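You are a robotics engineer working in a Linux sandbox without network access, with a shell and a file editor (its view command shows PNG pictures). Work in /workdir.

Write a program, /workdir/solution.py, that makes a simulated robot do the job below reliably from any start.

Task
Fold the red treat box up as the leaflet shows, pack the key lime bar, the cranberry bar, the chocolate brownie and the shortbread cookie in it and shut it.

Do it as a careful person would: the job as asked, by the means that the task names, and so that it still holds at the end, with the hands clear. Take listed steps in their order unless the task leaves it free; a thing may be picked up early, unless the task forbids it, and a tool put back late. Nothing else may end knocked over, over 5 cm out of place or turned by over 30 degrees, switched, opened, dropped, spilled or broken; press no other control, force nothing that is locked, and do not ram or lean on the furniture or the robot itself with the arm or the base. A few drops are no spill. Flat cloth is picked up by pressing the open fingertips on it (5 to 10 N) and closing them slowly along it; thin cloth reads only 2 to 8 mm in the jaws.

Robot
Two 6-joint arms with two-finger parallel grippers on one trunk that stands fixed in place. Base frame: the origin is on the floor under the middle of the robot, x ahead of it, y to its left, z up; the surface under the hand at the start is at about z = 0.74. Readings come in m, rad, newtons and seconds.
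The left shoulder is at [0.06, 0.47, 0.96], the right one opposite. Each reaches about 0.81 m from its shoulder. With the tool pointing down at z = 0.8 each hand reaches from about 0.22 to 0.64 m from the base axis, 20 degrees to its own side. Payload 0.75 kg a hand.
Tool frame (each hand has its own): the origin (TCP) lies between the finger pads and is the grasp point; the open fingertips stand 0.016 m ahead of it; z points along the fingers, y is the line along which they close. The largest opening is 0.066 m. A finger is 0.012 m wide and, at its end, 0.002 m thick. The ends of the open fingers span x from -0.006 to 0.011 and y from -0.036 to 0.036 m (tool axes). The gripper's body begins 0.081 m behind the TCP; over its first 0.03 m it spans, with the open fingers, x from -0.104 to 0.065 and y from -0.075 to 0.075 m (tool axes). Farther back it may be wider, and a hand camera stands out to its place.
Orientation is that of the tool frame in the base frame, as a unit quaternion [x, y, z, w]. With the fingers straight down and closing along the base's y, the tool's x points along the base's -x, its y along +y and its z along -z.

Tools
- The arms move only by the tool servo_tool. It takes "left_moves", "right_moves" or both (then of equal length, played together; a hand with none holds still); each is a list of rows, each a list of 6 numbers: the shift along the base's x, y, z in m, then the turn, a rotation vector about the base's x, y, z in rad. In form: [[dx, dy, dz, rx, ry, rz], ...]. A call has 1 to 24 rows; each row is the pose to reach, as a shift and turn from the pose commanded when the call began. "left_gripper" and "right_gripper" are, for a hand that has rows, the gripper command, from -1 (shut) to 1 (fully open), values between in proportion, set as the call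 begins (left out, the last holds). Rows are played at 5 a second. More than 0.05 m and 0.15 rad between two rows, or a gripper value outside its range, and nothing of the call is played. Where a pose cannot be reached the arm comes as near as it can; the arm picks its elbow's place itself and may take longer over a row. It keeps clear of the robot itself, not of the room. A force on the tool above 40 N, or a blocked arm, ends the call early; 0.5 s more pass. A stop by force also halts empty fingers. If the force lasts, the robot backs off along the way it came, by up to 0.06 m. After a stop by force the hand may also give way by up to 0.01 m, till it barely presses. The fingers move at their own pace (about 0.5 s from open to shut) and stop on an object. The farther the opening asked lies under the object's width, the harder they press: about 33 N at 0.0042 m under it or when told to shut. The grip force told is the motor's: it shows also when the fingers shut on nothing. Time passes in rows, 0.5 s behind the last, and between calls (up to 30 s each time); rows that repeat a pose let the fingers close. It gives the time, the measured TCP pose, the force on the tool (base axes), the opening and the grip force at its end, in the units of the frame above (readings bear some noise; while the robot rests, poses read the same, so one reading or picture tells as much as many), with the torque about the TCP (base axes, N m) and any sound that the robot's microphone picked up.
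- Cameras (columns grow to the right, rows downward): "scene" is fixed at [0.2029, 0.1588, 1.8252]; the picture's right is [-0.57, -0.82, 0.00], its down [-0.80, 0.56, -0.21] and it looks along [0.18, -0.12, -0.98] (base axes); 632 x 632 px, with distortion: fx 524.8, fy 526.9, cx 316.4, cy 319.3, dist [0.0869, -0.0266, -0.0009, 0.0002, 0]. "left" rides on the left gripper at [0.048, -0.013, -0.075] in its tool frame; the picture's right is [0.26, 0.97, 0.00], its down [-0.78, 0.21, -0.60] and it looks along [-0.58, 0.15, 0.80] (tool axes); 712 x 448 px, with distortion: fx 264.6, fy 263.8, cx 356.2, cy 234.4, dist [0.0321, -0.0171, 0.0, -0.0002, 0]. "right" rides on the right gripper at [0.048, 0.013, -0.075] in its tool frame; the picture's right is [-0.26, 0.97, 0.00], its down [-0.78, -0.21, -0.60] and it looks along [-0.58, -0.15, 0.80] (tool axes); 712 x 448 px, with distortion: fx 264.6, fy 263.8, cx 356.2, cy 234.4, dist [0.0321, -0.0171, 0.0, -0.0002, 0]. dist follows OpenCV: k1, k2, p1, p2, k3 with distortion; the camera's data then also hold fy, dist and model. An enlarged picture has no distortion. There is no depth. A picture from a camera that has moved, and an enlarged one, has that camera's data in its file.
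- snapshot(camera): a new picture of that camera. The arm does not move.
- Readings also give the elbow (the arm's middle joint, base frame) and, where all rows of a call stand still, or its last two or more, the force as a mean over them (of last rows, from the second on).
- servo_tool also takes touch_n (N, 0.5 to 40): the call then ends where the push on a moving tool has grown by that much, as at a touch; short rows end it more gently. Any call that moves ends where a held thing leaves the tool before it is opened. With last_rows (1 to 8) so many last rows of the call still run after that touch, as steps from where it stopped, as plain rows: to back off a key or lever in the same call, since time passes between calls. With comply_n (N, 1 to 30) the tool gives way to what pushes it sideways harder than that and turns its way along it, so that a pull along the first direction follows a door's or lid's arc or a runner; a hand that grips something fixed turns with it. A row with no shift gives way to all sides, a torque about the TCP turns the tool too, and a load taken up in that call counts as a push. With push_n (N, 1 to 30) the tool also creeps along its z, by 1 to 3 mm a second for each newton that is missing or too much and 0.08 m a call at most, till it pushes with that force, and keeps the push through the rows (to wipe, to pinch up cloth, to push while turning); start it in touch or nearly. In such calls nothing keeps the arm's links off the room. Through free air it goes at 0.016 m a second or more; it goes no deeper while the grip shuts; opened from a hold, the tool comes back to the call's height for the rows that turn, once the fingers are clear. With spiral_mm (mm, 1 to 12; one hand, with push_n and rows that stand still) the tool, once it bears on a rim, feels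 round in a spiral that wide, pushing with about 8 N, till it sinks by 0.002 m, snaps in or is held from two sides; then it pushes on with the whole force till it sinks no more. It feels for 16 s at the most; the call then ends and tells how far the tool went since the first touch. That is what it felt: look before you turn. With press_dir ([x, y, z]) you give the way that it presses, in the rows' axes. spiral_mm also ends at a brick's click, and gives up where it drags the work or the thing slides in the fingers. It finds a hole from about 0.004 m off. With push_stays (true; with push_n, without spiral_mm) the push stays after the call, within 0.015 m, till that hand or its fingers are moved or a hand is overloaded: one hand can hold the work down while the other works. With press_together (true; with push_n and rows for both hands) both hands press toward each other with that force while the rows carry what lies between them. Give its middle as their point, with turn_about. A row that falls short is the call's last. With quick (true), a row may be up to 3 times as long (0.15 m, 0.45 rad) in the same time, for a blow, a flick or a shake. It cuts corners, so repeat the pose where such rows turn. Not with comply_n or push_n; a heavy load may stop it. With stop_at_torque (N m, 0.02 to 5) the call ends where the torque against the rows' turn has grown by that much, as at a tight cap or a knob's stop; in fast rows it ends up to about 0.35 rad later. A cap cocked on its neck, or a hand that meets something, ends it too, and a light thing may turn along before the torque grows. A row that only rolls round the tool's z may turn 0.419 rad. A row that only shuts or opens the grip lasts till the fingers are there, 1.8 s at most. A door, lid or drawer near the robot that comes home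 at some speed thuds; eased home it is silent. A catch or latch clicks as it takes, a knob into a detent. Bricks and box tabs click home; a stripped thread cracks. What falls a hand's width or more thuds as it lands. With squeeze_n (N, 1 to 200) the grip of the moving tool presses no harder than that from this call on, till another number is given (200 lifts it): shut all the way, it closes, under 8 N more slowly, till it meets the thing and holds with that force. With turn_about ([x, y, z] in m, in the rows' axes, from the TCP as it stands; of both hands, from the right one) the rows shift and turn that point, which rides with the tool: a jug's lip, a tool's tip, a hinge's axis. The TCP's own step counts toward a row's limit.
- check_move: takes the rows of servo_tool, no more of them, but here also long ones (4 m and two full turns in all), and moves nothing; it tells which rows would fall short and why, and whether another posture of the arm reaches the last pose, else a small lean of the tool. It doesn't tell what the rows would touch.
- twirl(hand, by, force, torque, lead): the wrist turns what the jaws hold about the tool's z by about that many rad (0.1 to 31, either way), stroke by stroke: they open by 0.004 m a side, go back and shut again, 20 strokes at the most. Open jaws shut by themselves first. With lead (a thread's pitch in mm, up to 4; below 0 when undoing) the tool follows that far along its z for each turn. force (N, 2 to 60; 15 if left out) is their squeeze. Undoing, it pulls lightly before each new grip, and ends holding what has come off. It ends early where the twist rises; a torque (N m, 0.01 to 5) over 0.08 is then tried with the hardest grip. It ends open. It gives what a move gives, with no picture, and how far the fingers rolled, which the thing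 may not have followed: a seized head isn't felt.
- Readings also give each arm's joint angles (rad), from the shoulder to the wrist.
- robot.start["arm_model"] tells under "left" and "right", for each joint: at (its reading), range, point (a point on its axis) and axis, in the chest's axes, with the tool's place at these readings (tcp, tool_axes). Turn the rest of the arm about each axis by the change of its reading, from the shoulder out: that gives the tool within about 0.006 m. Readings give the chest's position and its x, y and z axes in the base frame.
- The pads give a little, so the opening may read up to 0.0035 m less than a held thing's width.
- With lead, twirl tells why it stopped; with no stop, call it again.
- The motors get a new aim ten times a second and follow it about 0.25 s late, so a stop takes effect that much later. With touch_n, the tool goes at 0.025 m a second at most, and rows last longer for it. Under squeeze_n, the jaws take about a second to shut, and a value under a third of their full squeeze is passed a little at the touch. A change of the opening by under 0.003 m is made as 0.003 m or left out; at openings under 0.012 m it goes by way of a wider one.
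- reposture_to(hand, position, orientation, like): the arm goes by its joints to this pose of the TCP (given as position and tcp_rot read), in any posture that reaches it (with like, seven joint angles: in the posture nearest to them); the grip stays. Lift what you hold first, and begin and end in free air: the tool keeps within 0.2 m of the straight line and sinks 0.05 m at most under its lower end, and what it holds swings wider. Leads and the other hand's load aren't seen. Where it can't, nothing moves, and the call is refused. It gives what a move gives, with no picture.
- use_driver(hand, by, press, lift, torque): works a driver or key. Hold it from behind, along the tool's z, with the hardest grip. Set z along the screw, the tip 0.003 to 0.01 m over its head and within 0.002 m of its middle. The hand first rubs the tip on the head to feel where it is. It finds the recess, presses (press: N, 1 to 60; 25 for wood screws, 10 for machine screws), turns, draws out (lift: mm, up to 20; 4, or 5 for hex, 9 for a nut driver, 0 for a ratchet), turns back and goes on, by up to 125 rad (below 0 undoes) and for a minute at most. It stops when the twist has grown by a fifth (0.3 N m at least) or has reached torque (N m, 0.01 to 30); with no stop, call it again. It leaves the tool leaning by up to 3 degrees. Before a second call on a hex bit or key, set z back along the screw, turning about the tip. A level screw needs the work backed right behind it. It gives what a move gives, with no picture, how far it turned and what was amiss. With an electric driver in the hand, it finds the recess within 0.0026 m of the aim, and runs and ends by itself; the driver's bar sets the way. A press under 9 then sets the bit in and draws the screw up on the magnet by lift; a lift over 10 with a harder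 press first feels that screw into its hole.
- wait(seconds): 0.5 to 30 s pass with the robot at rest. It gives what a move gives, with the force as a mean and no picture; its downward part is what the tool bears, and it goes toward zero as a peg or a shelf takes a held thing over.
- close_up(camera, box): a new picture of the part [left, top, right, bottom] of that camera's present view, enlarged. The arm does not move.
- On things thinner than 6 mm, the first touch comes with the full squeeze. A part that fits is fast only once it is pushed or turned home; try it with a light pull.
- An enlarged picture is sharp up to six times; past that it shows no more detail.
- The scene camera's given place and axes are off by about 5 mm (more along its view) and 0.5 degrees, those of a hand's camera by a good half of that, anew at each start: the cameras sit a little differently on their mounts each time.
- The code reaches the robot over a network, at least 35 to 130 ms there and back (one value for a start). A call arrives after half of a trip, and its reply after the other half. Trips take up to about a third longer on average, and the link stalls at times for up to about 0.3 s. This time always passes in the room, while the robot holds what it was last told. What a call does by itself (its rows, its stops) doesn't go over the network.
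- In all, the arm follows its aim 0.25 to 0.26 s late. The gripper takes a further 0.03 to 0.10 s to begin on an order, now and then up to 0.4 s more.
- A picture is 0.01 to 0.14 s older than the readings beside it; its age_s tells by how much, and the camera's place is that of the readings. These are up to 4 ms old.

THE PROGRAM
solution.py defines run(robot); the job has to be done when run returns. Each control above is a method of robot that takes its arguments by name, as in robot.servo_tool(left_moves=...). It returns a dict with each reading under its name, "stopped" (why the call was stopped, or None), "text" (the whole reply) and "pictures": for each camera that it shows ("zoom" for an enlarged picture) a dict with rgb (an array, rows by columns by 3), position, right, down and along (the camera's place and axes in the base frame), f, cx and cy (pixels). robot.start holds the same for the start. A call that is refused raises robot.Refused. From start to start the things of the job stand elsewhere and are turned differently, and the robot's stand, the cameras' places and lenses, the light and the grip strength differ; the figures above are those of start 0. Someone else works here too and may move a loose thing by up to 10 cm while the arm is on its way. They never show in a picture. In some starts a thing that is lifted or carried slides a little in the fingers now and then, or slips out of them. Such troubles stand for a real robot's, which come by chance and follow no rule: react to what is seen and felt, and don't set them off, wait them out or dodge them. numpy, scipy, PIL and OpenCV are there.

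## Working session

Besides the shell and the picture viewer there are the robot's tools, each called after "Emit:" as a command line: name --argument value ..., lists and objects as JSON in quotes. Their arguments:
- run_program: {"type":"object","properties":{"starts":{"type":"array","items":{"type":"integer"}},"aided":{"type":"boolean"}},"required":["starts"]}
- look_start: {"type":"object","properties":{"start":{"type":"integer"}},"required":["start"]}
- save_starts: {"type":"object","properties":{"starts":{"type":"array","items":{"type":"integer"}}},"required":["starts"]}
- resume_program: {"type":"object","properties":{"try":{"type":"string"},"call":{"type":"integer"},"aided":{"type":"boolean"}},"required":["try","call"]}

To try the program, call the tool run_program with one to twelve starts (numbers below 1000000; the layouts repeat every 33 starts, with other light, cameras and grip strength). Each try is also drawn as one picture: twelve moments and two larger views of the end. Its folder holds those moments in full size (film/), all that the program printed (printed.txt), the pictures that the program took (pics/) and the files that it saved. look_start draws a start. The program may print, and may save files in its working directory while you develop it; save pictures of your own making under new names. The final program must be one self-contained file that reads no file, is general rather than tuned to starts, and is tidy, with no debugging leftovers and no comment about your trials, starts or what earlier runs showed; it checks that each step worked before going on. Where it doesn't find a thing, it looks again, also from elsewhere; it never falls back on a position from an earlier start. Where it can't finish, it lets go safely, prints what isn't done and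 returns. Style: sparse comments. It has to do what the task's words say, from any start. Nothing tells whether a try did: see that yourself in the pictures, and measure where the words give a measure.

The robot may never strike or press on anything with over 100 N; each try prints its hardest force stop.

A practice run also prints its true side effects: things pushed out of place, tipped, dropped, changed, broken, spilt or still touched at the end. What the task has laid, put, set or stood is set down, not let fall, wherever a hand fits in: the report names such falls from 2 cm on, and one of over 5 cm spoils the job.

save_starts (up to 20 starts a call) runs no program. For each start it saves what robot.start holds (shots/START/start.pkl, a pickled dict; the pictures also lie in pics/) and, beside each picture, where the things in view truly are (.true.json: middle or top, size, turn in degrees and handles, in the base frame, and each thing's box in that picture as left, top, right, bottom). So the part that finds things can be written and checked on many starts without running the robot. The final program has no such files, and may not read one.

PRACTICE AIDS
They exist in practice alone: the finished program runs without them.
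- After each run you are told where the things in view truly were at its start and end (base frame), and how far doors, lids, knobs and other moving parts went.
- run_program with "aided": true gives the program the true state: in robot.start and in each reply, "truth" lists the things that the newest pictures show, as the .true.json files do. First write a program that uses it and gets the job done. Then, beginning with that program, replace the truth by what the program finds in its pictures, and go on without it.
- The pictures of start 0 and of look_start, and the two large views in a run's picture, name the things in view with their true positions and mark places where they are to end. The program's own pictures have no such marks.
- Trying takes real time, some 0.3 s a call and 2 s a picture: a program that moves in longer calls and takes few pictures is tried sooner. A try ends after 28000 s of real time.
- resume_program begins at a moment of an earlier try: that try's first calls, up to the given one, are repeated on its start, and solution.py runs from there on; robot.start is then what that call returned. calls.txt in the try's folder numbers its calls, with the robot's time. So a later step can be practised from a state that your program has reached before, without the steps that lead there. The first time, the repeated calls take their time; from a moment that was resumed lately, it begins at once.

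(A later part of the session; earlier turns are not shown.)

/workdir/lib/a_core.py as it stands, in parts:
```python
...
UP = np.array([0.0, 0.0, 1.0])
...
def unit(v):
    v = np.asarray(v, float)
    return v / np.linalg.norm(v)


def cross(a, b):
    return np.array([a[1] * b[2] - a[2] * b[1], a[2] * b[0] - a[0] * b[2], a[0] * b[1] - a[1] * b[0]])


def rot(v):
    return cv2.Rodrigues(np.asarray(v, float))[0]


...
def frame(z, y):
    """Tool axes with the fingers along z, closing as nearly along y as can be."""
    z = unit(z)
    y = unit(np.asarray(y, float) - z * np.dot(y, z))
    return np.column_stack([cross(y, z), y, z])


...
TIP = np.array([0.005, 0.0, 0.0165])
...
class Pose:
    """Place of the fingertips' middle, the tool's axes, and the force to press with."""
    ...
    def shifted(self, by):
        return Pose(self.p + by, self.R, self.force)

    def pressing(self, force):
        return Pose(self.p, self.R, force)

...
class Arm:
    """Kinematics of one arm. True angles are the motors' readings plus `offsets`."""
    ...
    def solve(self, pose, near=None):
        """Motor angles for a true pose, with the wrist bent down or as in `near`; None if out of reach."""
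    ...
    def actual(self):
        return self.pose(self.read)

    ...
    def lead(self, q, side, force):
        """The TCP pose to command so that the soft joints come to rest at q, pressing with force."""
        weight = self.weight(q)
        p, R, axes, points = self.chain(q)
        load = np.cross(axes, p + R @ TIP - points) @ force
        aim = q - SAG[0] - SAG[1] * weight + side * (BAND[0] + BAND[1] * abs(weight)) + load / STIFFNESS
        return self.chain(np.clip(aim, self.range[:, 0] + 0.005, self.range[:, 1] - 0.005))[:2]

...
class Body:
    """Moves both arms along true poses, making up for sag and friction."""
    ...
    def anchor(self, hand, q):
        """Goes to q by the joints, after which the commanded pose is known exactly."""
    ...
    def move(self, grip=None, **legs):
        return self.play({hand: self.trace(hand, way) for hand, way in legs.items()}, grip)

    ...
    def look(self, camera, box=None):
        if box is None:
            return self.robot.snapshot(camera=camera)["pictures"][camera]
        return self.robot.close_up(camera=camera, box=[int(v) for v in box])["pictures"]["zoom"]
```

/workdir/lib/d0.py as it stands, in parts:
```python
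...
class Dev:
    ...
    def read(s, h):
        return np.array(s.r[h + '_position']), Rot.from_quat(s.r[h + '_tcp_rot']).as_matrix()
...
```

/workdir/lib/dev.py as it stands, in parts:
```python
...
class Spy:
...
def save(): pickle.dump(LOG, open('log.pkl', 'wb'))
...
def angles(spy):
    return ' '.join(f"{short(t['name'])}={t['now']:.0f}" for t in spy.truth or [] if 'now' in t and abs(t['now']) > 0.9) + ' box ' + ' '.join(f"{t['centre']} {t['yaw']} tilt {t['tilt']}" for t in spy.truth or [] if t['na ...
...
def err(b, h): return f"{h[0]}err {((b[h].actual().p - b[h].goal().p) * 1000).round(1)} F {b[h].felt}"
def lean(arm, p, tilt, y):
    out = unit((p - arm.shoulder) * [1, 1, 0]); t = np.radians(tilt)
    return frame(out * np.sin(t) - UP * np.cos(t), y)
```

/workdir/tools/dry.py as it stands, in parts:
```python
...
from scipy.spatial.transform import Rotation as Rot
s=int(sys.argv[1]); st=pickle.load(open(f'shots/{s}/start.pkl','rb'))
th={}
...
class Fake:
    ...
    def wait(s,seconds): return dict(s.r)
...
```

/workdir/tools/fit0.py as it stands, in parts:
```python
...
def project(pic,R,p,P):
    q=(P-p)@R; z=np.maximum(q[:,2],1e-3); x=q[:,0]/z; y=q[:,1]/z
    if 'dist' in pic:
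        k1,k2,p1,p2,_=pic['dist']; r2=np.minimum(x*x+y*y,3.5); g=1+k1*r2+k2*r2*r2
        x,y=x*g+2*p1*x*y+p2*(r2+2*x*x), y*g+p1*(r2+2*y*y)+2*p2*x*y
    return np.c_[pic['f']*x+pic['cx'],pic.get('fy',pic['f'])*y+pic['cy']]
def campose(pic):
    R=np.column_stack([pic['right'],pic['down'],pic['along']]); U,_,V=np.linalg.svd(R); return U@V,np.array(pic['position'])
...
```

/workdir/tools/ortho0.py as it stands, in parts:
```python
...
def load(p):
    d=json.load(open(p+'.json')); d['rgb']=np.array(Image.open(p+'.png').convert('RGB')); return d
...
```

View /workdir/runs/010_start13/film.png

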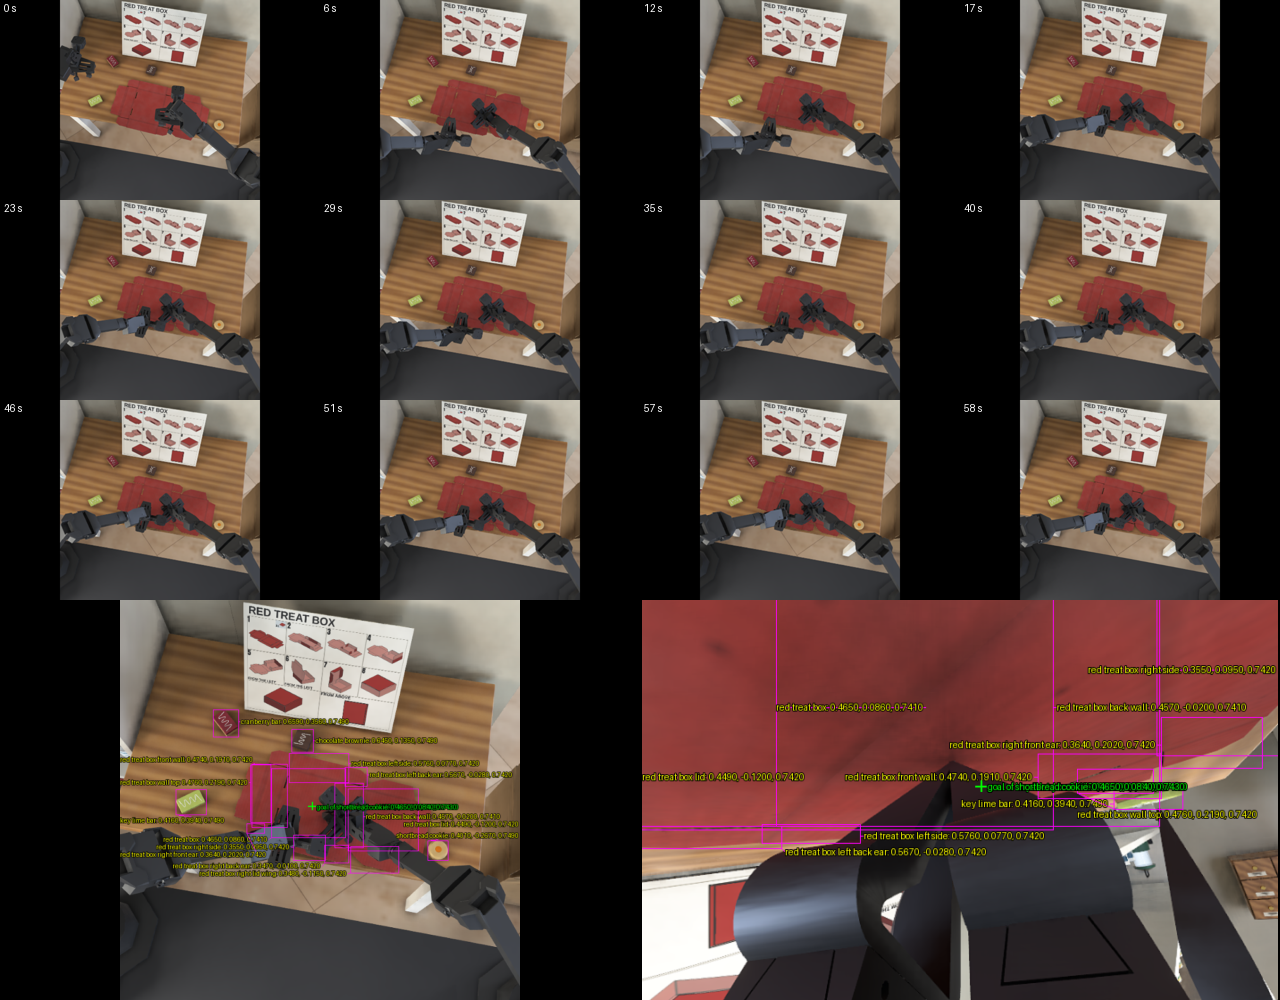

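```bash
cd /workdir; cat >> lib/dev.py <<'E'
class Ctx:
    """dev context: cached calibration of start 13, box pose from truth"""
    def __init__(s, robot, fresh=True):
        s.spy = Spy(robot); s.b = b = Body(s.spy)
        b['right'].offsets = np.radians([-0.25,0.37,-0.26,0.74,0.2,-3.77]); b['right'].shift = -np.array([0.1,1.1,-0.4])/1000
        b['left'].offsets = np.radians([0.52,-0.48,0.33,-1.83,-3.11,2.19]); b['left'].shift = -np.array([9.3,3.0,3.0])/1000
        s.Rb = rot(UP*np.radians(176.2)); s.pb = np.array([0.435,0.116,0.74])
    def B(s, x, y, z): return s.pb + s.Rb @ [x/1000, y/1000, z/1000]
    def D(s, x, y, z): return s.Rb @ np.array([x, y, z], float)
    def loc(s, h, f=0): a = s.b[h].actual(); return (s.Rb.T @ (a.p + f*a.R[:,1]*s.b[h].opening/2 - s.pb) * 1000).round(1)
    def ang(s, n): return ([t['now'] for t in s.spy.truth if t['name'] == 'red treat box ' + n] + [np.nan])[0]
    def zoom(s, x=0, y=0, size=0.33): return zoom(s.b, s.B(x, y, 0), size)
    def upd(s):
        t = [t for t in s.spy.truth if t['name'] == 'red treat box'][0]
        s.pb = np.array(t['centre'])*[1,1,0] + UP*0.74; s.Rb = rot(UP*np.radians(t['yaw']))
    def all(s): return angles(s.spy)
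sd = lambda a: np.sin(np.radians(a)); cd = lambda a: np.cos(np.radians(a))
E
cat > exp/e4.py <<'E'
def run(robot):
    c = Ctx(robot); b = c.b; B, D = c.B, c.D
    try:
        p = B(-10,45,3); hold = Pose(p, lean(b['right'], p, 45, [-0.8,0.6,0]))
        b.anchor('right', b['right'].solve(hold.shifted(UP*0.08)))
        Rl = frame(D(-sd(40),0,-cd(40)), D(-1,0,0))
        def P(x, z, F=(0,0,0)): return Pose(B(x,-40,z) + Rl[:,1]*0.033, Rl, F)
        def arc(a, r): return P(86.5+r*cd(a), 1.5+r*sd(a))
        b.anchor('left', b['left'].solve(P(150,50)))
        b.move(right=[hold.shifted(UP*0.01),(hold,0.004), hold.pressing(-UP*22)], grip=dict(left=0.066,right=0))
        c.zoom(60); print(err(b,'right'), c.all())
        b.move(left=[P(150,-14), (P(124,-14),0.008)]); print(c.loc('left',-1), b['left'].felt)
        last = -15
        for top in (0,10,20,45,80,100,120,140):
            for a in ([-10,-6,-3,0] if top==0 else [top]):
                b.move(left=[(arc(k,38),0.006) for k in list(range(last,a,5))+[a]]); last = a
                print(a, c.loc('left',-1), b['left'].felt, c.ang('right side'))
            if top in (45,100,140): c.zoom(60)
            back = -15 if top < 45 else top//2-20
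            b.move(left=[(arc(a,38),0.008) for a in range(top,back-1,-5)]); print('  back', back, c.all()); last=back
        c.spy.wait(seconds=5); print('  5 s', c.all())
        c.spy.wait(seconds=25); c.zoom(60); print('  30 s', c.all())
    finally: save()
E
cat lib/a_core.py lib/dev.py exp/e4.py > solution.py; python3 tools/dry.py 13 | grep -i -E "dry|error|trouble"
```

```text
DRY done 60
```

Emit:
run_program --starts '[13]' --aided true

```text
start 13: the program ran to its end; ended at 93 s after 30 calls; force stops 0; side effects: treat box is still touched; picture: runs/011_start13/film.png
truly, at the start (base frame, m): red treat box middle [0.435, 0.116, 0.741], turned 176.0 degrees; key lime bar middle [0.416, 0.394, 0.749], turned 129.0 degrees; red treat box inside top [0.435, 0.114, 0.743], turned 176.0 degrees; cranberry bar middle [0.659, 0.356, 0.749], turned 47.0 degrees; chocolate brownie middle [0.645, 0.135, 0.749], turned -11.0 degrees; shortbread cookie middle [0.401, -0.267, 0.749], turned -61.0 degrees; red treat box inner wall middle [0.446, 0.276, 0.741], turned to 0.0 degrees (shut 90.0, open 0.0); red treat box wall top middle [0.444, 0.249, 0.741], turned to -0.0 degrees (shut 90.0, open 0.0); red treat box right back ear middle [0.318, 0.018, 0.741], turned to 0.0 degrees (shut 90.0, open 0.0); red treat box right lid wing middle [0.321, -0.086, 0.741], turned to 0.0 degrees (shut 90.0, open 0.0); red treat box front wall middle [0.442, 0.222, 0.741], turned to -0.0 degrees (shut 90.0, open 0.0); red treat box right front ear middle [0.332, 0.231, 0.741], turned to -0.0 degrees (shut 90.0, open 0.0); red treat box lid middle [0.422, -0.09, 0.741], turned to 0.0 degrees (shut 90.0, open 0.0); red treat box back wall middle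 [0.428, 0.011, 0.741], turned to -0.0 degrees (shut 90.0, open 0.0); red treat box left front ear middle [0.553, 0.216, 0.741], turned to -0.0 degrees (shut 90.0, open 0.0); red treat box right side middle [0.325, 0.123, 0.741], turned to -0.0 degrees (shut 90.0, open 0.0)
truly, at the end (base frame, m): red treat box middle [0.438, 0.117, 0.741], turned 176.0 degrees; key lime bar middle [0.416, 0.394, 0.749], turned 129.0 degrees; red treat box inside top [0.437, 0.116, 0.743], turned 176.0 degrees; cranberry bar middle [0.659, 0.356, 0.749], turned 47.0 degrees; chocolate brownie middle [0.645, 0.135, 0.749], turned -11.0 degrees; shortbread cookie middle [0.401, -0.267, 0.749], turned -61.0 degrees; red treat box right side middle [0.343, 0.124, 0.764], turned to 69.4 degrees (shut 90.0, open 0.0); red treat box back wall middle [0.43, 0.012, 0.741], turned to 0.1 degrees (shut 90.0, open 0.0); red treat box right front ear middle [0.35, 0.232, 0.764], turned to -1.2 degrees (shut 90.0, open 0.0); red treat box left back ear middle [0.54, 0.004, 0.742], turned to 0.1 degrees (shut 90.0, open 0.0); red treat box left side middle [0.548, 0.109, 0.742], turned to 0.1 degrees (shut 90.0, open 0.0); red treat box right back ear middle [0.334, 0.02, 0.764], turned to -1.3 degrees (shut 90.0, open 0.0); red treat box front wall middle [0.445, 0.223, 0.742], turned to -0.0 degrees (shut 90.0, open 0.0); red treat box wall top middle [0.447, 0.25, 0.742], turned to -0.0 degrees (shut 90.0, open 0.0); red treat box lid middle [0.422, -0.088, 0.742], turned to -0.1 degrees (shut 90.0, open 0.0); red treat box inner wall middle [0.449, 0.277, 0.742], turned to -0.0 degrees (shut 90.0, open 0.0)
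truly, parts that move: red treat box inner wall turns from 90 (shut) to 0 (open) degrees: 0 at the start, 0 to 0 on the way, -0 at the end; red treat box wall top turns from 90 (shut) to 0 (open) degrees: -0 at the start, -0 to -0 on the way, -0 at the end; red treat box right back ear turns from 90 (shut) to 0 (open) degrees: 0 at the start, -1.3 to 0.1 on the way, -1.3 at the end; red treat box right lid wing turns from 90 (shut) to 0 (open) degrees: 0 at the start, 0 to 0 on the way, 0 at the end; red treat box front wall turns from 90 (shut) to 0 (open) degrees: -0 at the start, -0 to -0 on the way, -0 at the end; red treat box right front ear turns from 90 (shut) to 0 (open) degrees: -0 at the start, -1.3 to -0 on the way, -1.2 at the end; red treat box lid turns from 90 (shut) to 0 (open) degrees: 0 at the start, -0.1 to 0 on the way, -0.1 at the end; red treat box back wall turns from 90 (shut) to 0 (open) degrees: -0 at the start, -0 to 0.1 on the way, 0.1 at the end
rerr [ 2.2 -0.5 -0. ] F [-4.  -2.9 25.6]  box [0.436, 0.116, 0.741] 176.0 tilt 0
[123.4 -39.7 -14.1] [-3.8  3.8  3.8]
-10 [124.6 -42.6  -7.6] [ 3.2 -4.8 -6.8] 1.6
-6 [125.3 -43.6  -4.7] [ 4.  -5.2 -8.9] 4.4
-3 [125.6 -43.9  -3.3] [ 3.3 -6.  -8.9] 6.1
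0 [125.7 -44.3  -0.9] [  4.3  -5.3 -10.3] 8.7
  back -15 RiSi=2 box [0.436, 0.117, 0.741] 176.0 tilt 0
10 [127.8 -43.3   4. ] [  1.3  -6.3 -10.2] 11.8
  back -15  box [0.436, 0.117, 0.741] 176.0 tilt 0
20 [128.6 -44.3   8.1] [ -2.7   0.5 -10.9] 14.6
  back -15  box [0.436, 0.117, 0.741] 176.0 tilt 0
45 [122.1 -42.9  22.5] [-6.9  4.3 -8. ] 33.6
  back 2 RiSi=14 box [0.437, 0.117, 0.741] 176.0 tilt 0
80 [102.  -38.5  34. ] [-7.9  3.2 -3.6] 63.3
  back 20 RiSi=30 box [0.437, 0.117, 0.741] 176.0 tilt 0
100 [ 86.2 -36.2  37.3] [-8.2  6.8  5.5] 87.9
  back 30 RiSi=43 box [0.437, 0.117, 0.741] 176.0 tilt 0
120 [ 72.3 -35.2  33.9] [-8.8  4.9  6. ] 110.2
  back 40 RiSi=56 box [0.437, 0.117, 0.741] 176.0 tilt 0
140 [ 59.8 -35.4  26.1] [-8.4  6.4  7.9] 135.1
  back 50 RiSi=70 RiFrEa=-1 RiBaEa=-1 box [0.438, 0.117, 0.741] 176.0 tilt 0
  5 s RiSi=69 RiFrEa=-1 RiBaEa=-1 box [0.438, 0.117, 0.741] 176.0 tilt 0
  30 s RiSi=69 RiFrEa=-1 RiBaEa=-1 box [0.438, 0.117, 0.741] 176.0 tilt 0
```

```bash
cd /workdir
cat > exp/e5.py <<'E'
def run(robot):
    c = Ctx(robot); b = c.b; B, D = c.B, c.D
    try:
        p = B(-10,45,3); hold = Pose(p, lean(b['right'], p, 45, [-0.8,0.6,0]))
        b.anchor('right', b['right'].solve(hold.shifted(UP*0.08)))
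        Rl = frame(D(-sd(40),0,-cd(40)), D(-1,0,0))
        def P(x, z, F=(0,0,0)): return Pose(B(x,-40,z) + Rl[:,1]*0.033, Rl, F)
        def arc(a, r): return P(86.5+r*cd(a), 1.5+r*sd(a))
        A = lambda: c.ang('right side')
        def go(a0, a1, r=38): b.move(left=[(arc(k,r),0.008) for k in np.linspace(a0,a1,abs(a1-a0)//8+2)[1:]])
        b.anchor('left', b['left'].solve(P(150,50)))
        b.move(right=[hold.shifted(UP*0.01),(hold,0.004), hold.pressing(-UP*22)], grip=dict(left=0.066,right=0))
        c.zoom(60)
        b.move(left=[P(150,-14), (P(124,-14),0.008)])
        go(-15,100); m = A(); go(100,20); print('quick', m, A())
        go(20,100); m = A(); c.spy.wait(seconds=20); m2 = A(); go(100,20); print('dwell', m, m2, A())
        for i in range(3):
            go(20,100); m = A(); go(100,20); print('again', m, A())
        last = 20
        for a in (40,60,80,100,120,140,160,175):
            go(last,a); last = a; print(a, A(), c.loc('left',-1), b['left'].felt)
        b.move(left=[arc(175,38).pressing(-UP*6)]); print('pressed', A(), c.loc('left',-1), b['left'].felt)
        b.move(left=[arc(175,38).pressing(-UP*14)]); c.zoom(40); print('pressed', c.all(), c.loc('left',-1), b['left'].felt)
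        for a in (160,140,120,100,80,60):
            go(last,a); last = a; print(a, A(), c.loc('left',-1), b['left'].felt)
        print(c.all())
        b.move(left=[P(115,65), P(60,65), P(60,40)])
        for x, z in ((100,38),(115,25),(122,8)):
            b.move(left=[(P(x,z),0.008)]); m = A(); f = b['left'].felt; b.move(left=[(P(60,40),0.012)]); print('reverse', m, A(), f)
        c.zoom(40)
    finally: save()
E
cat lib/a_core.py lib/dev.py exp/e5.py > solution.py; python3 tools/dry.py 13 | grep -i -E "dry|error|trouble"
```

```text
DRY done 68
```

Emit:
run_program --starts '[13]' --aided true

```text
start 13: the program crashed; ended at 69 s after 24 calls; force stops 1, the hardest at 40 N; side effects: treat box is still touched; treat box right side is still touched; treat box right back ear is still touched; picture: runs/012_start13/film.png
truly, at the start (base frame, m): red treat box middle [0.435, 0.116, 0.741], turned 176.0 degrees; key lime bar middle [0.416, 0.394, 0.749], turned 129.0 degrees; red treat box inside top [0.435, 0.114, 0.743], turned 176.0 degrees; cranberry bar middle [0.659, 0.356, 0.749], turned 47.0 degrees; chocolate brownie middle [0.645, 0.135, 0.749], turned -11.0 degrees; shortbread cookie middle [0.401, -0.267, 0.749], turned -61.0 degrees; red treat box inner wall middle [0.446, 0.276, 0.741], turned to 0.0 degrees (shut 90.0, open 0.0); red treat box wall top middle [0.444, 0.249, 0.741], turned to -0.0 degrees (shut 90.0, open 0.0); red treat box right back ear middle [0.318, 0.018, 0.741], turned to 0.0 degrees (shut 90.0, open 0.0); red treat box right lid wing middle [0.321, -0.086, 0.741], turned to 0.0 degrees (shut 90.0, open 0.0); red treat box front wall middle [0.442, 0.222, 0.741], turned to -0.0 degrees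 (shut 90.0, open 0.0); red treat box right front ear middle [0.332, 0.231, 0.741], turned to -0.0 degrees (shut 90.0, open 0.0); red treat box lid middle [0.422, -0.09, 0.741], turned to 0.0 degrees (shut 90.0, open 0.0); red treat box back wall middle [0.428, 0.011, 0.741], turned to -0.0 degrees (shut 90.0, open 0.0); red treat box left front ear middle [0.553, 0.216, 0.741], turned to -0.0 degrees (shut 90.0, open 0.0); red treat box right side middle [0.325, 0.123, 0.741], turned to -0.0 degrees (shut 90.0, open 0.0)
truly, at the end (base frame, m): red treat box middle [0.443, 0.115, 0.741], turned 175.0 degrees; key lime bar middle [0.416, 0.394, 0.749], turned 129.0 degrees; red treat box inside top [0.443, 0.113, 0.743], turned 175.0 degrees; cranberry bar middle [0.659, 0.356, 0.749], turned 47.0 degrees; chocolate brownie middle [0.645, 0.135, 0.749], turned -11.0 degrees; shortbread cookie middle [0.401, -0.267, 0.749], turned -61.0 degrees; red treat box right side middle [0.376, 0.121, 0.756], turned to 144.3 degrees (shut 90.0, open 0.0); red treat box back wall middle [0.433, 0.009, 0.742], turned to 0.1 degrees (shut 90.0, open 0.0); red treat box right front ear middle [0.379, 0.226, 0.765], turned to -23.8 degrees (shut 90.0, open 0.0); red treat box right back ear middle [0.36, 0.019, 0.764], turned to -23.1 degrees (shut 90.0, open 0.0); red treat box front wall middle [0.453, 0.22, 0.742], turned to 0.1 degrees (shut 90.0, open 0.0); red treat box left side middle [0.553, 0.104, 0.742], turned to 0.1 degrees (shut 90.0, open 0.0); red treat box left back ear middle [0.543, 0.0, 0.742], turned to 0.1 degrees (shut 90.0, open 0.0); red treat box wall top middle [0.455, 0.247, 0.742], turned to -0.0 degrees (shut 90.0, open 0.0); red treat box inner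 wall middle [0.458, 0.274, 0.742], turned to -0.0 degrees (shut 90.0, open 0.0); red treat box lid middle [0.424, -0.091, 0.742], turned to -0.1 degrees (shut 90.0, open 0.0)
truly, parts that move: red treat box inner wall turns from 90 (shut) to 0 (open) degrees: 0 at the start, 0 to 0 on the way, -0 at the end; red treat box wall top turns from 90 (shut) to 0 (open) degrees: -0 at the start, -0 to -0 on the way, -0 at the end; red treat box right back ear turns from 90 (shut) to 0 (open) degrees: 0 at the start, -23.4 to 0.1 on the way, -23.1 at the end; red treat box right lid wing turns from 90 (shut) to 0 (open) degrees: 0 at the start, 0 to 0 on the way, 0 at the end; red treat box front wall turns from 90 (shut) to 0 (open) degrees: -0 at the start, -0 to 0.1 on the way, 0.1 at the end; red treat box right front ear turns from 90 (shut) to 0 (open) degrees: -0 at the start, -24.1 to -0 on the way, -23.8 at the end; red treat box lid turns from 90 (shut) to 0 (open) degrees: 0 at the start, -0.1 to 0 on the way, -0.1 at the end; red treat box back wall turns from 90 (shut) to 0 (open) degrees: -0 at the start, -0 to 0.2 on the way, 0.1 at the end
quick 91.7 44.4
dwell 91.3 94.9 55.1
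again 90.8 55.1
again 91.1 55.1
again 91.5 55.1
40 55.1 [115.  -40.   26.5] [-0.4  0.3 -6. ]
60 57.7 [106.6 -39.4  34.2] [-2.4  0.5 -5.4]
80 73.9 [ 95.3 -38.6  38. ] [-5.   4.4 -0.1]
100 90.9 [ 83.9 -37.3  37.9] [-7.9  6.7  3.6]
120 111.5 [ 71.5 -36.1  34.3] [-8.8  5.5  3.4]
140 133.3 [ 59.7 -35.2  27.5] [-7.4  6.8  7.5]
160 145.1 [ 53.7 -34.7  22.1] [-18.4  13.   21.6]
Traceback (most recent call last):
  File "solution.py", line 315, in run
    go(last,a); last = a; print(a, A(), c.loc('left',-1), b['left'].felt)
    ~~^^^^^^^^
  File "solution.py", line 304, in go
    def go(a0, a1, r=38): b.move(left=[(arc(k,r),0.008) for k in np.linspace(a0,a1,abs(a1-a0)//8+2)[1:]])
                          ~~~~~~^^^^^^^^^^^^^^^^^^^^^^^^^^^^^^^^^^^^^^^^^^^^^^^^^^^^^^^^^^^^^^^^^^^^^^^^^
  File "solution.py", line 216, in move
    return self.play({hand: self.trace(hand, way) for hand, way in legs.items()}, grip)
           ~~~~~~~~~^^^^^^^^^^^^^^^^^^^^^^^^^^^^^^^^^^^^^^^^^^^^^^^^^^^^^^^^^^^^^^^^^^^
  File "solution.py", line 241, in play
    raise Trouble(self.reply["stopped"])
<run_path>.Trouble: stopped in row 2 (left hand): the force on the tool passed its limit at 40 N (the readings are from after the stop); the commanded pose is now the measured one
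```

```bash
cd /workdir; python3 - <<'E'
s=open('exp/e5.py').read()
i=s.index("        go(-15,100)"); j=s.index("        print(c.all())")
s=s[:i]+'''        go(-15,143); m = A(); go(143,60); print('quick', m, A())
        for t in (2,4,8,16,30):
            go(60,143); m = A(); c.spy.wait(seconds=t); m2 = A(); f = b['left'].felt; go(143,60); print('dwell', t, m, m2, A(), f)
        go(60,155); m = A(); c.spy.wait(seconds=10); m2 = A(); f = b['left'].felt; c.zoom(40); go(155,60); print('limit', m, m2, A(), f)
        c.spy.wait(seconds=30)
'''+s[j:]
open('exp/e5.py','w').write(s)
E
cat lib/a_core.py lib/dev.py exp/e5.py > solution.py; python3 tools/dry.py 13 | grep -i -E "dry|error|trouble"
```

```text
DRY done 62
```

Emit:
run_program --starts '[13]' --aided true

```text
start 13: the program ran to its end; ended at 168 s after 35 calls; force stops 0; side effects: treat box is still touched; picture: runs/013_start13/film.png
truly, at the start (base frame, m): red treat box middle [0.435, 0.116, 0.741], turned 176.0 degrees; key lime bar middle [0.416, 0.394, 0.749], turned 129.0 degrees; red treat box inside top [0.435, 0.114, 0.743], turned 176.0 degrees; cranberry bar middle [0.659, 0.356, 0.749], turned 47.0 degrees; chocolate brownie middle [0.645, 0.135, 0.749], turned -11.0 degrees; shortbread cookie middle [0.401, -0.267, 0.749], turned -61.0 degrees; red treat box inner wall middle [0.446, 0.276, 0.741], turned to 0.0 degrees (shut 90.0, open 0.0); red treat box wall top middle [0.444, 0.249, 0.741], turned to -0.0 degrees (shut 90.0, open 0.0); red treat box right back ear middle [0.318, 0.018, 0.741], turned to 0.0 degrees (shut 90.0, open 0.0); red treat box right lid wing middle [0.321, -0.086, 0.741], turned to 0.0 degrees (shut 90.0, open 0.0); red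 treat box front wall middle [0.442, 0.222, 0.741], turned to -0.0 degrees (shut 90.0, open 0.0); red treat box right front ear middle [0.332, 0.231, 0.741], turned to -0.0 degrees (shut 90.0, open 0.0); red treat box lid middle [0.422, -0.09, 0.741], turned to 0.0 degrees (shut 90.0, open 0.0); red treat box back wall middle [0.428, 0.011, 0.741], turned to -0.0 degrees (shut 90.0, open 0.0); red treat box left front ear middle [0.553, 0.216, 0.741], turned to -0.0 degrees (shut 90.0, open 0.0); red treat box right side middle [0.325, 0.123, 0.741], turned to -0.0 degrees (shut 90.0, open 0.0)
truly, at the end (base frame, m): red treat box middle [0.439, 0.116, 0.741], turned 175.0 degrees; key lime bar middle [0.416, 0.394, 0.749], turned 129.0 degrees; red treat box inside top [0.439, 0.114, 0.743], turned 175.0 degrees; cranberry bar middle [0.659, 0.356, 0.749], turned 47.0 degrees; chocolate brownie middle [0.645, 0.135, 0.749], turned -11.0 degrees; shortbread cookie middle [0.401, -0.267, 0.749], turned -61.0 degrees; red treat box back wall middle [0.431, 0.011, 0.742], turned to 0.2 degrees (shut 90.0, open 0.0); red treat box right side middle [0.333, 0.124, 0.755], turned to 34.2 degrees (shut 90.0, open 0.0); red treat box right front ear middle [0.341, 0.232, 0.754], turned to -2.6 degrees (shut 90.0, open 0.0); red treat box front wall middle [0.448, 0.221, 0.742], turned to -0.0 degrees (shut 90.0, open 0.0); red treat box left side middle [0.55, 0.107, 0.742], turned to 0.1 degrees (shut 90.0, open 0.0); red treat box left back ear middle [0.541, 0.002, 0.742], turned to 0.2 degrees (shut 90.0, open 0.0); red treat box right back ear middle [0.324, 0.02, 0.754], turned to -2.7 degrees (shut 90.0, open 0.0); red treat box wall top middle [0.45, 0.249, 0.742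], turned to -0.0 degrees (shut 90.0, open 0.0); red treat box inner wall middle [0.452, 0.276, 0.742], turned to -0.0 degrees (shut 90.0, open 0.0); red treat box lid middle [0.423, -0.09, 0.742], turned to -0.2 degrees (shut 90.0, open 0.0)
truly, parts that move: red treat box inner wall turns from 90 (shut) to 0 (open) degrees: 0 at the start, 0 to 0 on the way, -0 at the end; red treat box wall top turns from 90 (shut) to 0 (open) degrees: -0 at the start, -0 to -0 on the way, -0 at the end; red treat box right back ear turns from 90 (shut) to 0 (open) degrees: 0 at the start, -27.1 to 0.1 on the way, -2.7 at the end; red treat box right lid wing turns from 90 (shut) to 0 (open) degrees: 0 at the start, 0 to 0 on the way, 0 at the end; red treat box front wall turns from 90 (shut) to 0 (open) degrees: -0 at the start, -0 to -0 on the way, -0 at the end; red treat box right front ear turns from 90 (shut) to 0 (open) degrees: -0 at the start, -27.5 to -0 on the way, -2.6 at the end; red treat box lid turns from 90 (shut) to 0 (open) degrees: 0 at the start, -0.2 to 0 on the way, -0.2 at the end; red treat box back wall turns from 90 (shut) to 0 (open) degrees: -0 at the start, -0 to 0.2 on the way, 0.2 at the end
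quick 134.9 68.0
dwell 2 136.1 137.0 77.4 [-9.6  7.6 10.4]
dwell 4 135.9 137.2 80.8 [-9.3  6.5  9.8]
dwell 8 135.5 137.7 81.8 [-8.4  6.6  7.8]
dwell 16 136.2 138.4 82.3 [-9.3  7.   8. ]
dwell 30 136.1 138.0 82.3 [-7.9  6.7  7. ]
limit 143.1 146.0 86.9 [-13.9   8.3  17.1]
RiSi=87 RiFrEa=-12 RiBaEa=-11 box [0.44, 0.116, 0.741] 175.0 tilt 0
reverse 56.5 69.9 [ 5.6 -5.8 -3.8]
reverse 34.3 61.9 [ 5.2 -3.9 -4. ]
reverse 6.2 34.1 [ 2.6 -1.5  3.9]
```

```bash
cd /workdir
cat > tools/ortho1.py <<'E'
import sys; sys.path.insert(0,'tools'); sys.path.insert(0,'lib')
import pickle,cv2,numpy as np
from fit0 import project,campose
tiles=[]
for s in map(int,sys.argv[1:]):
    pic=pickle.load(open(f'shots/{s}/start.pkl','rb'))['pictures']['scene']; R,p=campose(pic)
    xs=np.arange(0.85,0.1,-0.003); ys=np.arange(0.62,-0.55,-0.003)
    X,Y=np.meshgrid(xs,ys,indexing='ij'); P=np.c_[X.ravel(),Y.ravel(),np.full(X.size,0.74)]
    uv=project(pic,R,p,P).reshape(*X.shape,2).astype('f4'); o=cv2.remap(pic['rgb'],uv[...,0],uv[...,1],cv2.INTER_AREA)
    for x in (0.3,0.4,0.5,0.6,0.7):
        for y in np.arange(-0.5,0.61,0.1): cv2.circle(o,(int((0.62-y)/0.003),int((0.85-x)/0.003)),1,(0,255,255) if abs(y)>0.01 else (0,255,0),-1)
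    cv2.putText(o,str(s),(3,16),0,0.6,(255,255,0),2); tiles.append(o)
while len(tiles)%4: tiles.append(tiles[0]*0)
cv2.imwrite('view/o.png',np.vstack([np.hstack(tiles[i:i+4]) for i in range(0,len(tiles),4)])[...,::-1])
E
python3 tools/ortho1.py $(seq 0 19)
```

```text
(no output)
```

View /workdir/view/o.png

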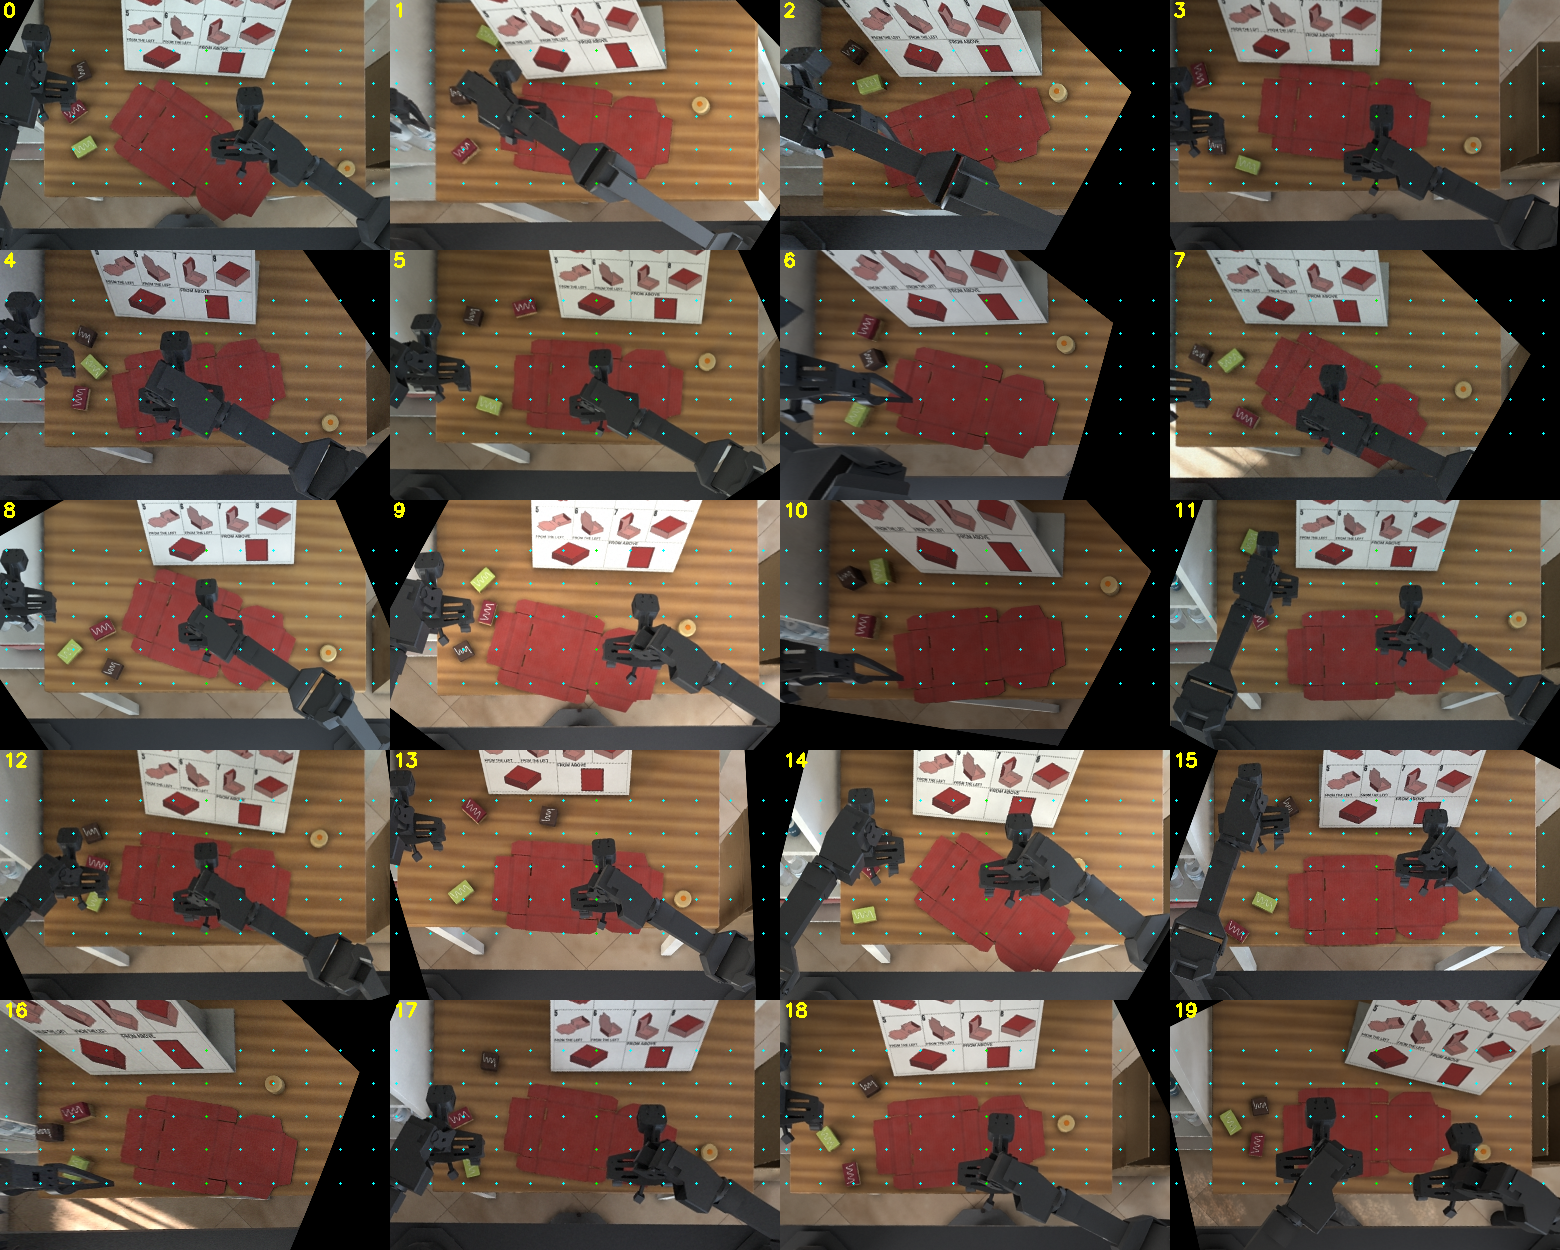

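```bash
cd /workdir
cat tools/kin1.py; cat > exp/e6.py <<'E'
def run(robot):
    c = Ctx(robot); b = c.b; B, D = c.B, c.D
    try:
        p = B(-30,-10,3); z = unit([0.45,0.6,-0.72]); hold = Pose(p, frame(z, cross(UP,z)))
        b.anchor('right', b['right'].solve(hold.shifted(UP*0.08)))
        Rl = frame(D(sd(10),sd(30),-cd(30)), D(-1,0,0))
        def P(x, z, F=(0,0,0)): return Pose(B(-x,-55,z) - Rl[:,1]*0.033 + Rl[:,0]*0.005*0, Rl, F)
        def arc(a, r, F=(0,0,0)): return P(86.5+r*cd(a), z0+r*sd(a), F)
        A = lambda: c.ang('left side')
        b.anchor('left', b['left'].solve(P(145,50)))
        b.move(right=[hold.shifted(UP*0.01),(hold,0.004), hold.pressing(-UP*24)], grip=dict(left=0.066,right=0.066))
        c.zoom(-60); print(err(b,'right'), c.all())
        inw = D(1,0,0)
        for N in (10,14,18):
            c.upd()
            b.move(left=[P(144,12), (P(144,2),0.004), P(144,2,-UP*6)]); z0 = c.loc('left',1)[2]; print('--', N, c.loc('left',1), b['left'].felt)
            b.move(left=[P(144,z0,-UP*1),(P(133,z0,-UP*1+inw*2),0.003), P(133,z0,-UP*1+inw*N)], right=[hold.pressing(-UP*24-inw*N*0.5)]); print(c.loc('left',1), b['left'].felt, b['right'].felt, A())
            for a in (4,8,14,22,30):
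                b.move(left=[(arc(a,47,inw*N+UP*3),0.003)]); print(a, c.loc('left',1), b['left'].felt, A())
                if A() < a/3 and a > 4: break
            c.zoom(-60); print(c.all())
            if A() > 12: break
            b.move(left=[P(135,30)], right=[hold.pressing(-UP*24)])
    finally: save()
E
cat lib/a_core.py lib/dev.py exp/e6.py > solution.py; python3 tools/dry.py 13 | grep -i -E "dry|error|trouble"
```

```text
import sys; sys.path.insert(0,'tools')
from kin0 import *
D,am=pickle.load(open(sys.argv[1]+'/fit.pkl','rb'))
for h in ('right','left'):
    K=Kin(am[h]); E=[d for d in D if d['h']==h and d['n']>160]
    for d in E: d['g']=K.grav(d['q'][IDX])
    for mode in (0,1,2):
        def res(x,raw=False):
            out=[]
            for d in E:
                q=d['q'][IDX]; p0,R0=K.fk(q); dq=x[:6]+(mode>=1)*x[12:18]*d['g']
                p1,R1,J,A,P=K.fk(q+dq,True); pc=R0.T@(d['p0']-p0)+x[6:9]; Rc=rot(x[9:12])@R0.T@d['R0']
                if mode>=2: p1=p1+x[21]*unit(P[2]-P[1])+x[22]*unit(P[4]-P[2])
                Rb=rot([0,0,x[23]]); pm=Rb@(d['p']-[0.435,0.116,0])+[0.435+x[18],0.116+x[19],x[20]]; Rm=Rb@d['R']
                e=np.r_[p1+R1@pc-pm,rotvec(R1@Rc@Rm.T)]
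                out.append(e if raw else e/(d['cov']+np.repeat([0.0005,0.003],3)))
            if raw: return np.array(out)
            return np.r_[np.ravel(out),x[:6]/0.05,x[6:9]/0.003,x[9:12]/0.005,x[12:18]/0.05,x[18:21]/0.01,x[21:23]/0.005,x[23]/0.004]
        o=least_squares(res,np.zeros(24),loss='cauchy'); x=o.x
        print(h,mode,round(o.cost,1),'off',np.degrees(x[:6]).round(2),'cam',(x[6:9]*1000).round(1),np.degrees(x[9:12]).round(2),'\n   comp',np.degrees(x[12:18]).round(2),(x[18:]*1000).round(1))
    for d,e in zip(E,res(x,True)): print('   ',d['n'],d['q'][IDX].round(1),(e[:3]*1000).round(1),np.degrees(e[3:]).round(1))
DRY: unreachable command right [0.4547 0.1056 0.7245]
DRY: unreachable command right [0.4502 0.0985 0.7078]
DRY done 37
```

```bash
cd /workdir; python3 - <<'E'
import pickle,numpy as np
exec(open('lib/a_core.py').read())
np.set_printoptions(precision=3,suppress=True)
st=pickle.load(open('shots/13/start.pkl','rb')); a=Arm('right',st); print(a.range.T)
z=unit([0.45,0.6,-0.72]); h=Pose([0.466,0.124,0.743],frame(z,cross(UP,z))); q=a.solve(h); print(q)
for F in ([0,0,-24],[5,0,-24],[9,0,-24]):
    p,R=a.lead(q,np.zeros(6),np.array(F,float)); print(p,a.solve(Pose(p+R@TIP,R),q))
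E
```

```text
[[-3.054 -1.815  0.035 -3.054 -1.833 -3.054]
 [ 3.054  1.222  3.107  3.054  2.199  3.054]]
[ 0.983  1.148  0.88  -0.132  0.311  0.164]
[0.449 0.099 0.713] None
[0.464 0.09  0.716] None
[0.477 0.083 0.719] None
```

Emit:
run_program --starts '[13]' --aided true

```text
start 13: the program ran to its end; ended at 30 s after 23 calls; force stops 0; side effects: treat box is still touched; picture: runs/014_start13/film.png
truly, at the start (base frame, m): red treat box middle [0.435, 0.116, 0.741], turned 176.0 degrees; key lime bar middle [0.416, 0.394, 0.749], turned 129.0 degrees; red treat box inside top [0.435, 0.114, 0.743], turned 176.0 degrees; cranberry bar middle [0.659, 0.356, 0.749], turned 47.0 degrees; chocolate brownie middle [0.645, 0.135, 0.749], turned -11.0 degrees; shortbread cookie middle [0.401, -0.267, 0.749], turned -61.0 degrees; red treat box inner wall middle [0.446, 0.276, 0.741], turned to 0.0 degrees (shut 90.0, open 0.0); red treat box wall top middle [0.444, 0.249, 0.741], turned to -0.0 degrees (shut 90.0, open 0.0); red treat box right back ear middle [0.318, 0.018, 0.741], turned to 0.0 degrees (shut 90.0, open 0.0); red treat box right lid wing middle [0.321, -0.086, 0.741], turned to 0.0 degrees (shut 90.0, open 0.0); red treat box front wall middle [0.442, 0.222, 0.741], turned to -0.0 degrees (shut 90.0, open 0.0); red treat box right front ear middle [0.332, 0.231, 0.741], turned to -0.0 degrees (shut 90.0, open 0.0); red treat box lid middle [0.422, -0.09, 0.741], turned to 0.0 degrees (shut 90.0, open 0.0); red treat box back wall middle [0.428, 0.011, 0.741], turned to -0.0 degrees (shut 90.0, open 0.0); red treat box left front ear middle [0.553, 0.216, 0.741], turned to -0.0 degrees (shut 90.0, open 0.0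); red treat box right side middle [0.325, 0.123, 0.741], turned to -0.0 degrees (shut 90.0, open 0.0)
truly, at the end (base frame, m): red treat box middle [0.423, 0.107, 0.741], turned -177.0 degrees; key lime bar middle [0.416, 0.394, 0.749], turned 129.0 degrees; red treat box inside top [0.423, 0.106, 0.743], turned -177.0 degrees; cranberry bar middle [0.659, 0.356, 0.749], turned 47.0 degrees; chocolate brownie middle [0.645, 0.135, 0.749], turned -11.0 degrees; shortbread cookie middle [0.401, -0.267, 0.749], turned -61.0 degrees; red treat box left front ear middle [0.528, 0.22, 0.742], turned to 0.0 degrees (shut 90.0, open 0.0); red treat box left side middle [0.533, 0.113, 0.741], turned to 0.1 degrees (shut 90.0, open 0.0); red treat box front wall middle [0.417, 0.213, 0.742], turned to 0.4 degrees (shut 90.0, open 0.0); red treat box back wall middle [0.428, 0.002, 0.741], turned to 0.1 degrees (shut 90.0, open 0.0); red treat box left back ear middle [0.538, 0.008, 0.742], turned to 0.1 degrees (shut 90.0, open 0.0); red treat box wall top middle [0.416, 0.24, 0.742], turned to -0.0 degrees (shut 90.0, open 0.0); red treat box right side middle [0.312, 0.102, 0.742], turned to 0.0 degrees (shut 90.0, open 0.0); red treat box inner wall middle [0.415, 0.267, 0.742], turned to -0.0 degrees (shut 90.0, open 0.0); red treat box right front ear middle [0.307, 0.209, 0.742], turned to -0.0 degrees (shut 90.0, open 0.0); red treat box right back ear middle [0.318, -0.003, 0.742], turned to 0.1 degrees (shut 90.0, open 0.0)
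truly, parts that move: red treat box inner wall turns from 90 (shut) to 0 (open) degrees: 0 at the start, 0 to 0 on the way, -0 at the end; red treat box wall top turns from 90 (shut) to 0 (open) degrees: -0 at the start, -0 to -0 on the way, -0 at the end; red treat box right back ear turns from 90 (shut) to 0 (open) degrees: 0 at the start, 0 to 0.1 on the way, 0.1 at the end; red treat box right lid wing turns from 90 (shut) to 0 (open) degrees: 0 at the start, 0 to 0 on the way, 0 at the end; red treat box front wall turns from 90 (shut) to 0 (open) degrees: -0 at the start, -0 to 0.4 on the way, 0.4 at the end; red treat box right front ear turns from 90 (shut) to 0 (open) degrees: -0 at the start, -0 to -0 on the way, -0 at the end; red treat box lid turns from 90 (shut) to 0 (open) degrees: 0 at the start, 0 to 0 on the way, 0 at the end; red treat box back wall turns from 90 (shut) to 0 (open) degrees: -0 at the start, -0 to 0.1 on the way, 0.1 at the end
rerr [2.7 1.3 0. ] F [-0.3  1.6 24.4]  box [0.435, 0.116, 0.741] 176.0 tilt 0
-- 10 [-144.4  -53.2    3.1] [-4.5  3.   9.3]
[-133.5  -56.3    3.2] [19.3 -4.4 -4.8] [ 1.2  1.5 22.4] 0.3
4 [-131.8  -56.4    7.3] [15.  -2.4 -6.1] 4.0
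8 [-131.1  -56.5    9.9] [14.6 -2.2 -6.9] 7.1
14 [-115.9  -40.9   11. ] [14.  -5.8 -5.7] 0.1
 box [0.433, 0.115, 0.741] 177.0 tilt 0
-- 14 [-145.9  -56.8    2.8] [-7.9  2.  11. ]
[-129.9  -55.7    3.1] [18.9 -3.8 -1.8] [ 0.9  2.  21.3] 0.1
4 [-117.5  -40.9    6.1] [ 8.2 -2.4 -3. ] 0.1
8 [-110.9  -35.9    6. ] [15.6 -6.1 -4.1] 0.1
 box [0.429, 0.113, 0.741] 179.0 tilt 0
-- 18 [-144.4  -55.8    3. ] [-0.8  0.2  9.9]
[-125.7  -53.8    3.1] [12.2 -1.4 -0.2] [-0.2  0.4 22.3] 0.0
4 [-124.5  -53.6    4.8] [12.1  0.  -6.1] 0.0
8 [-113.9  -45.4    6. ] [13.4 -2.7 -2.2] 0.0
 box [0.423, 0.107, 0.741] -177.0 tilt 0
```

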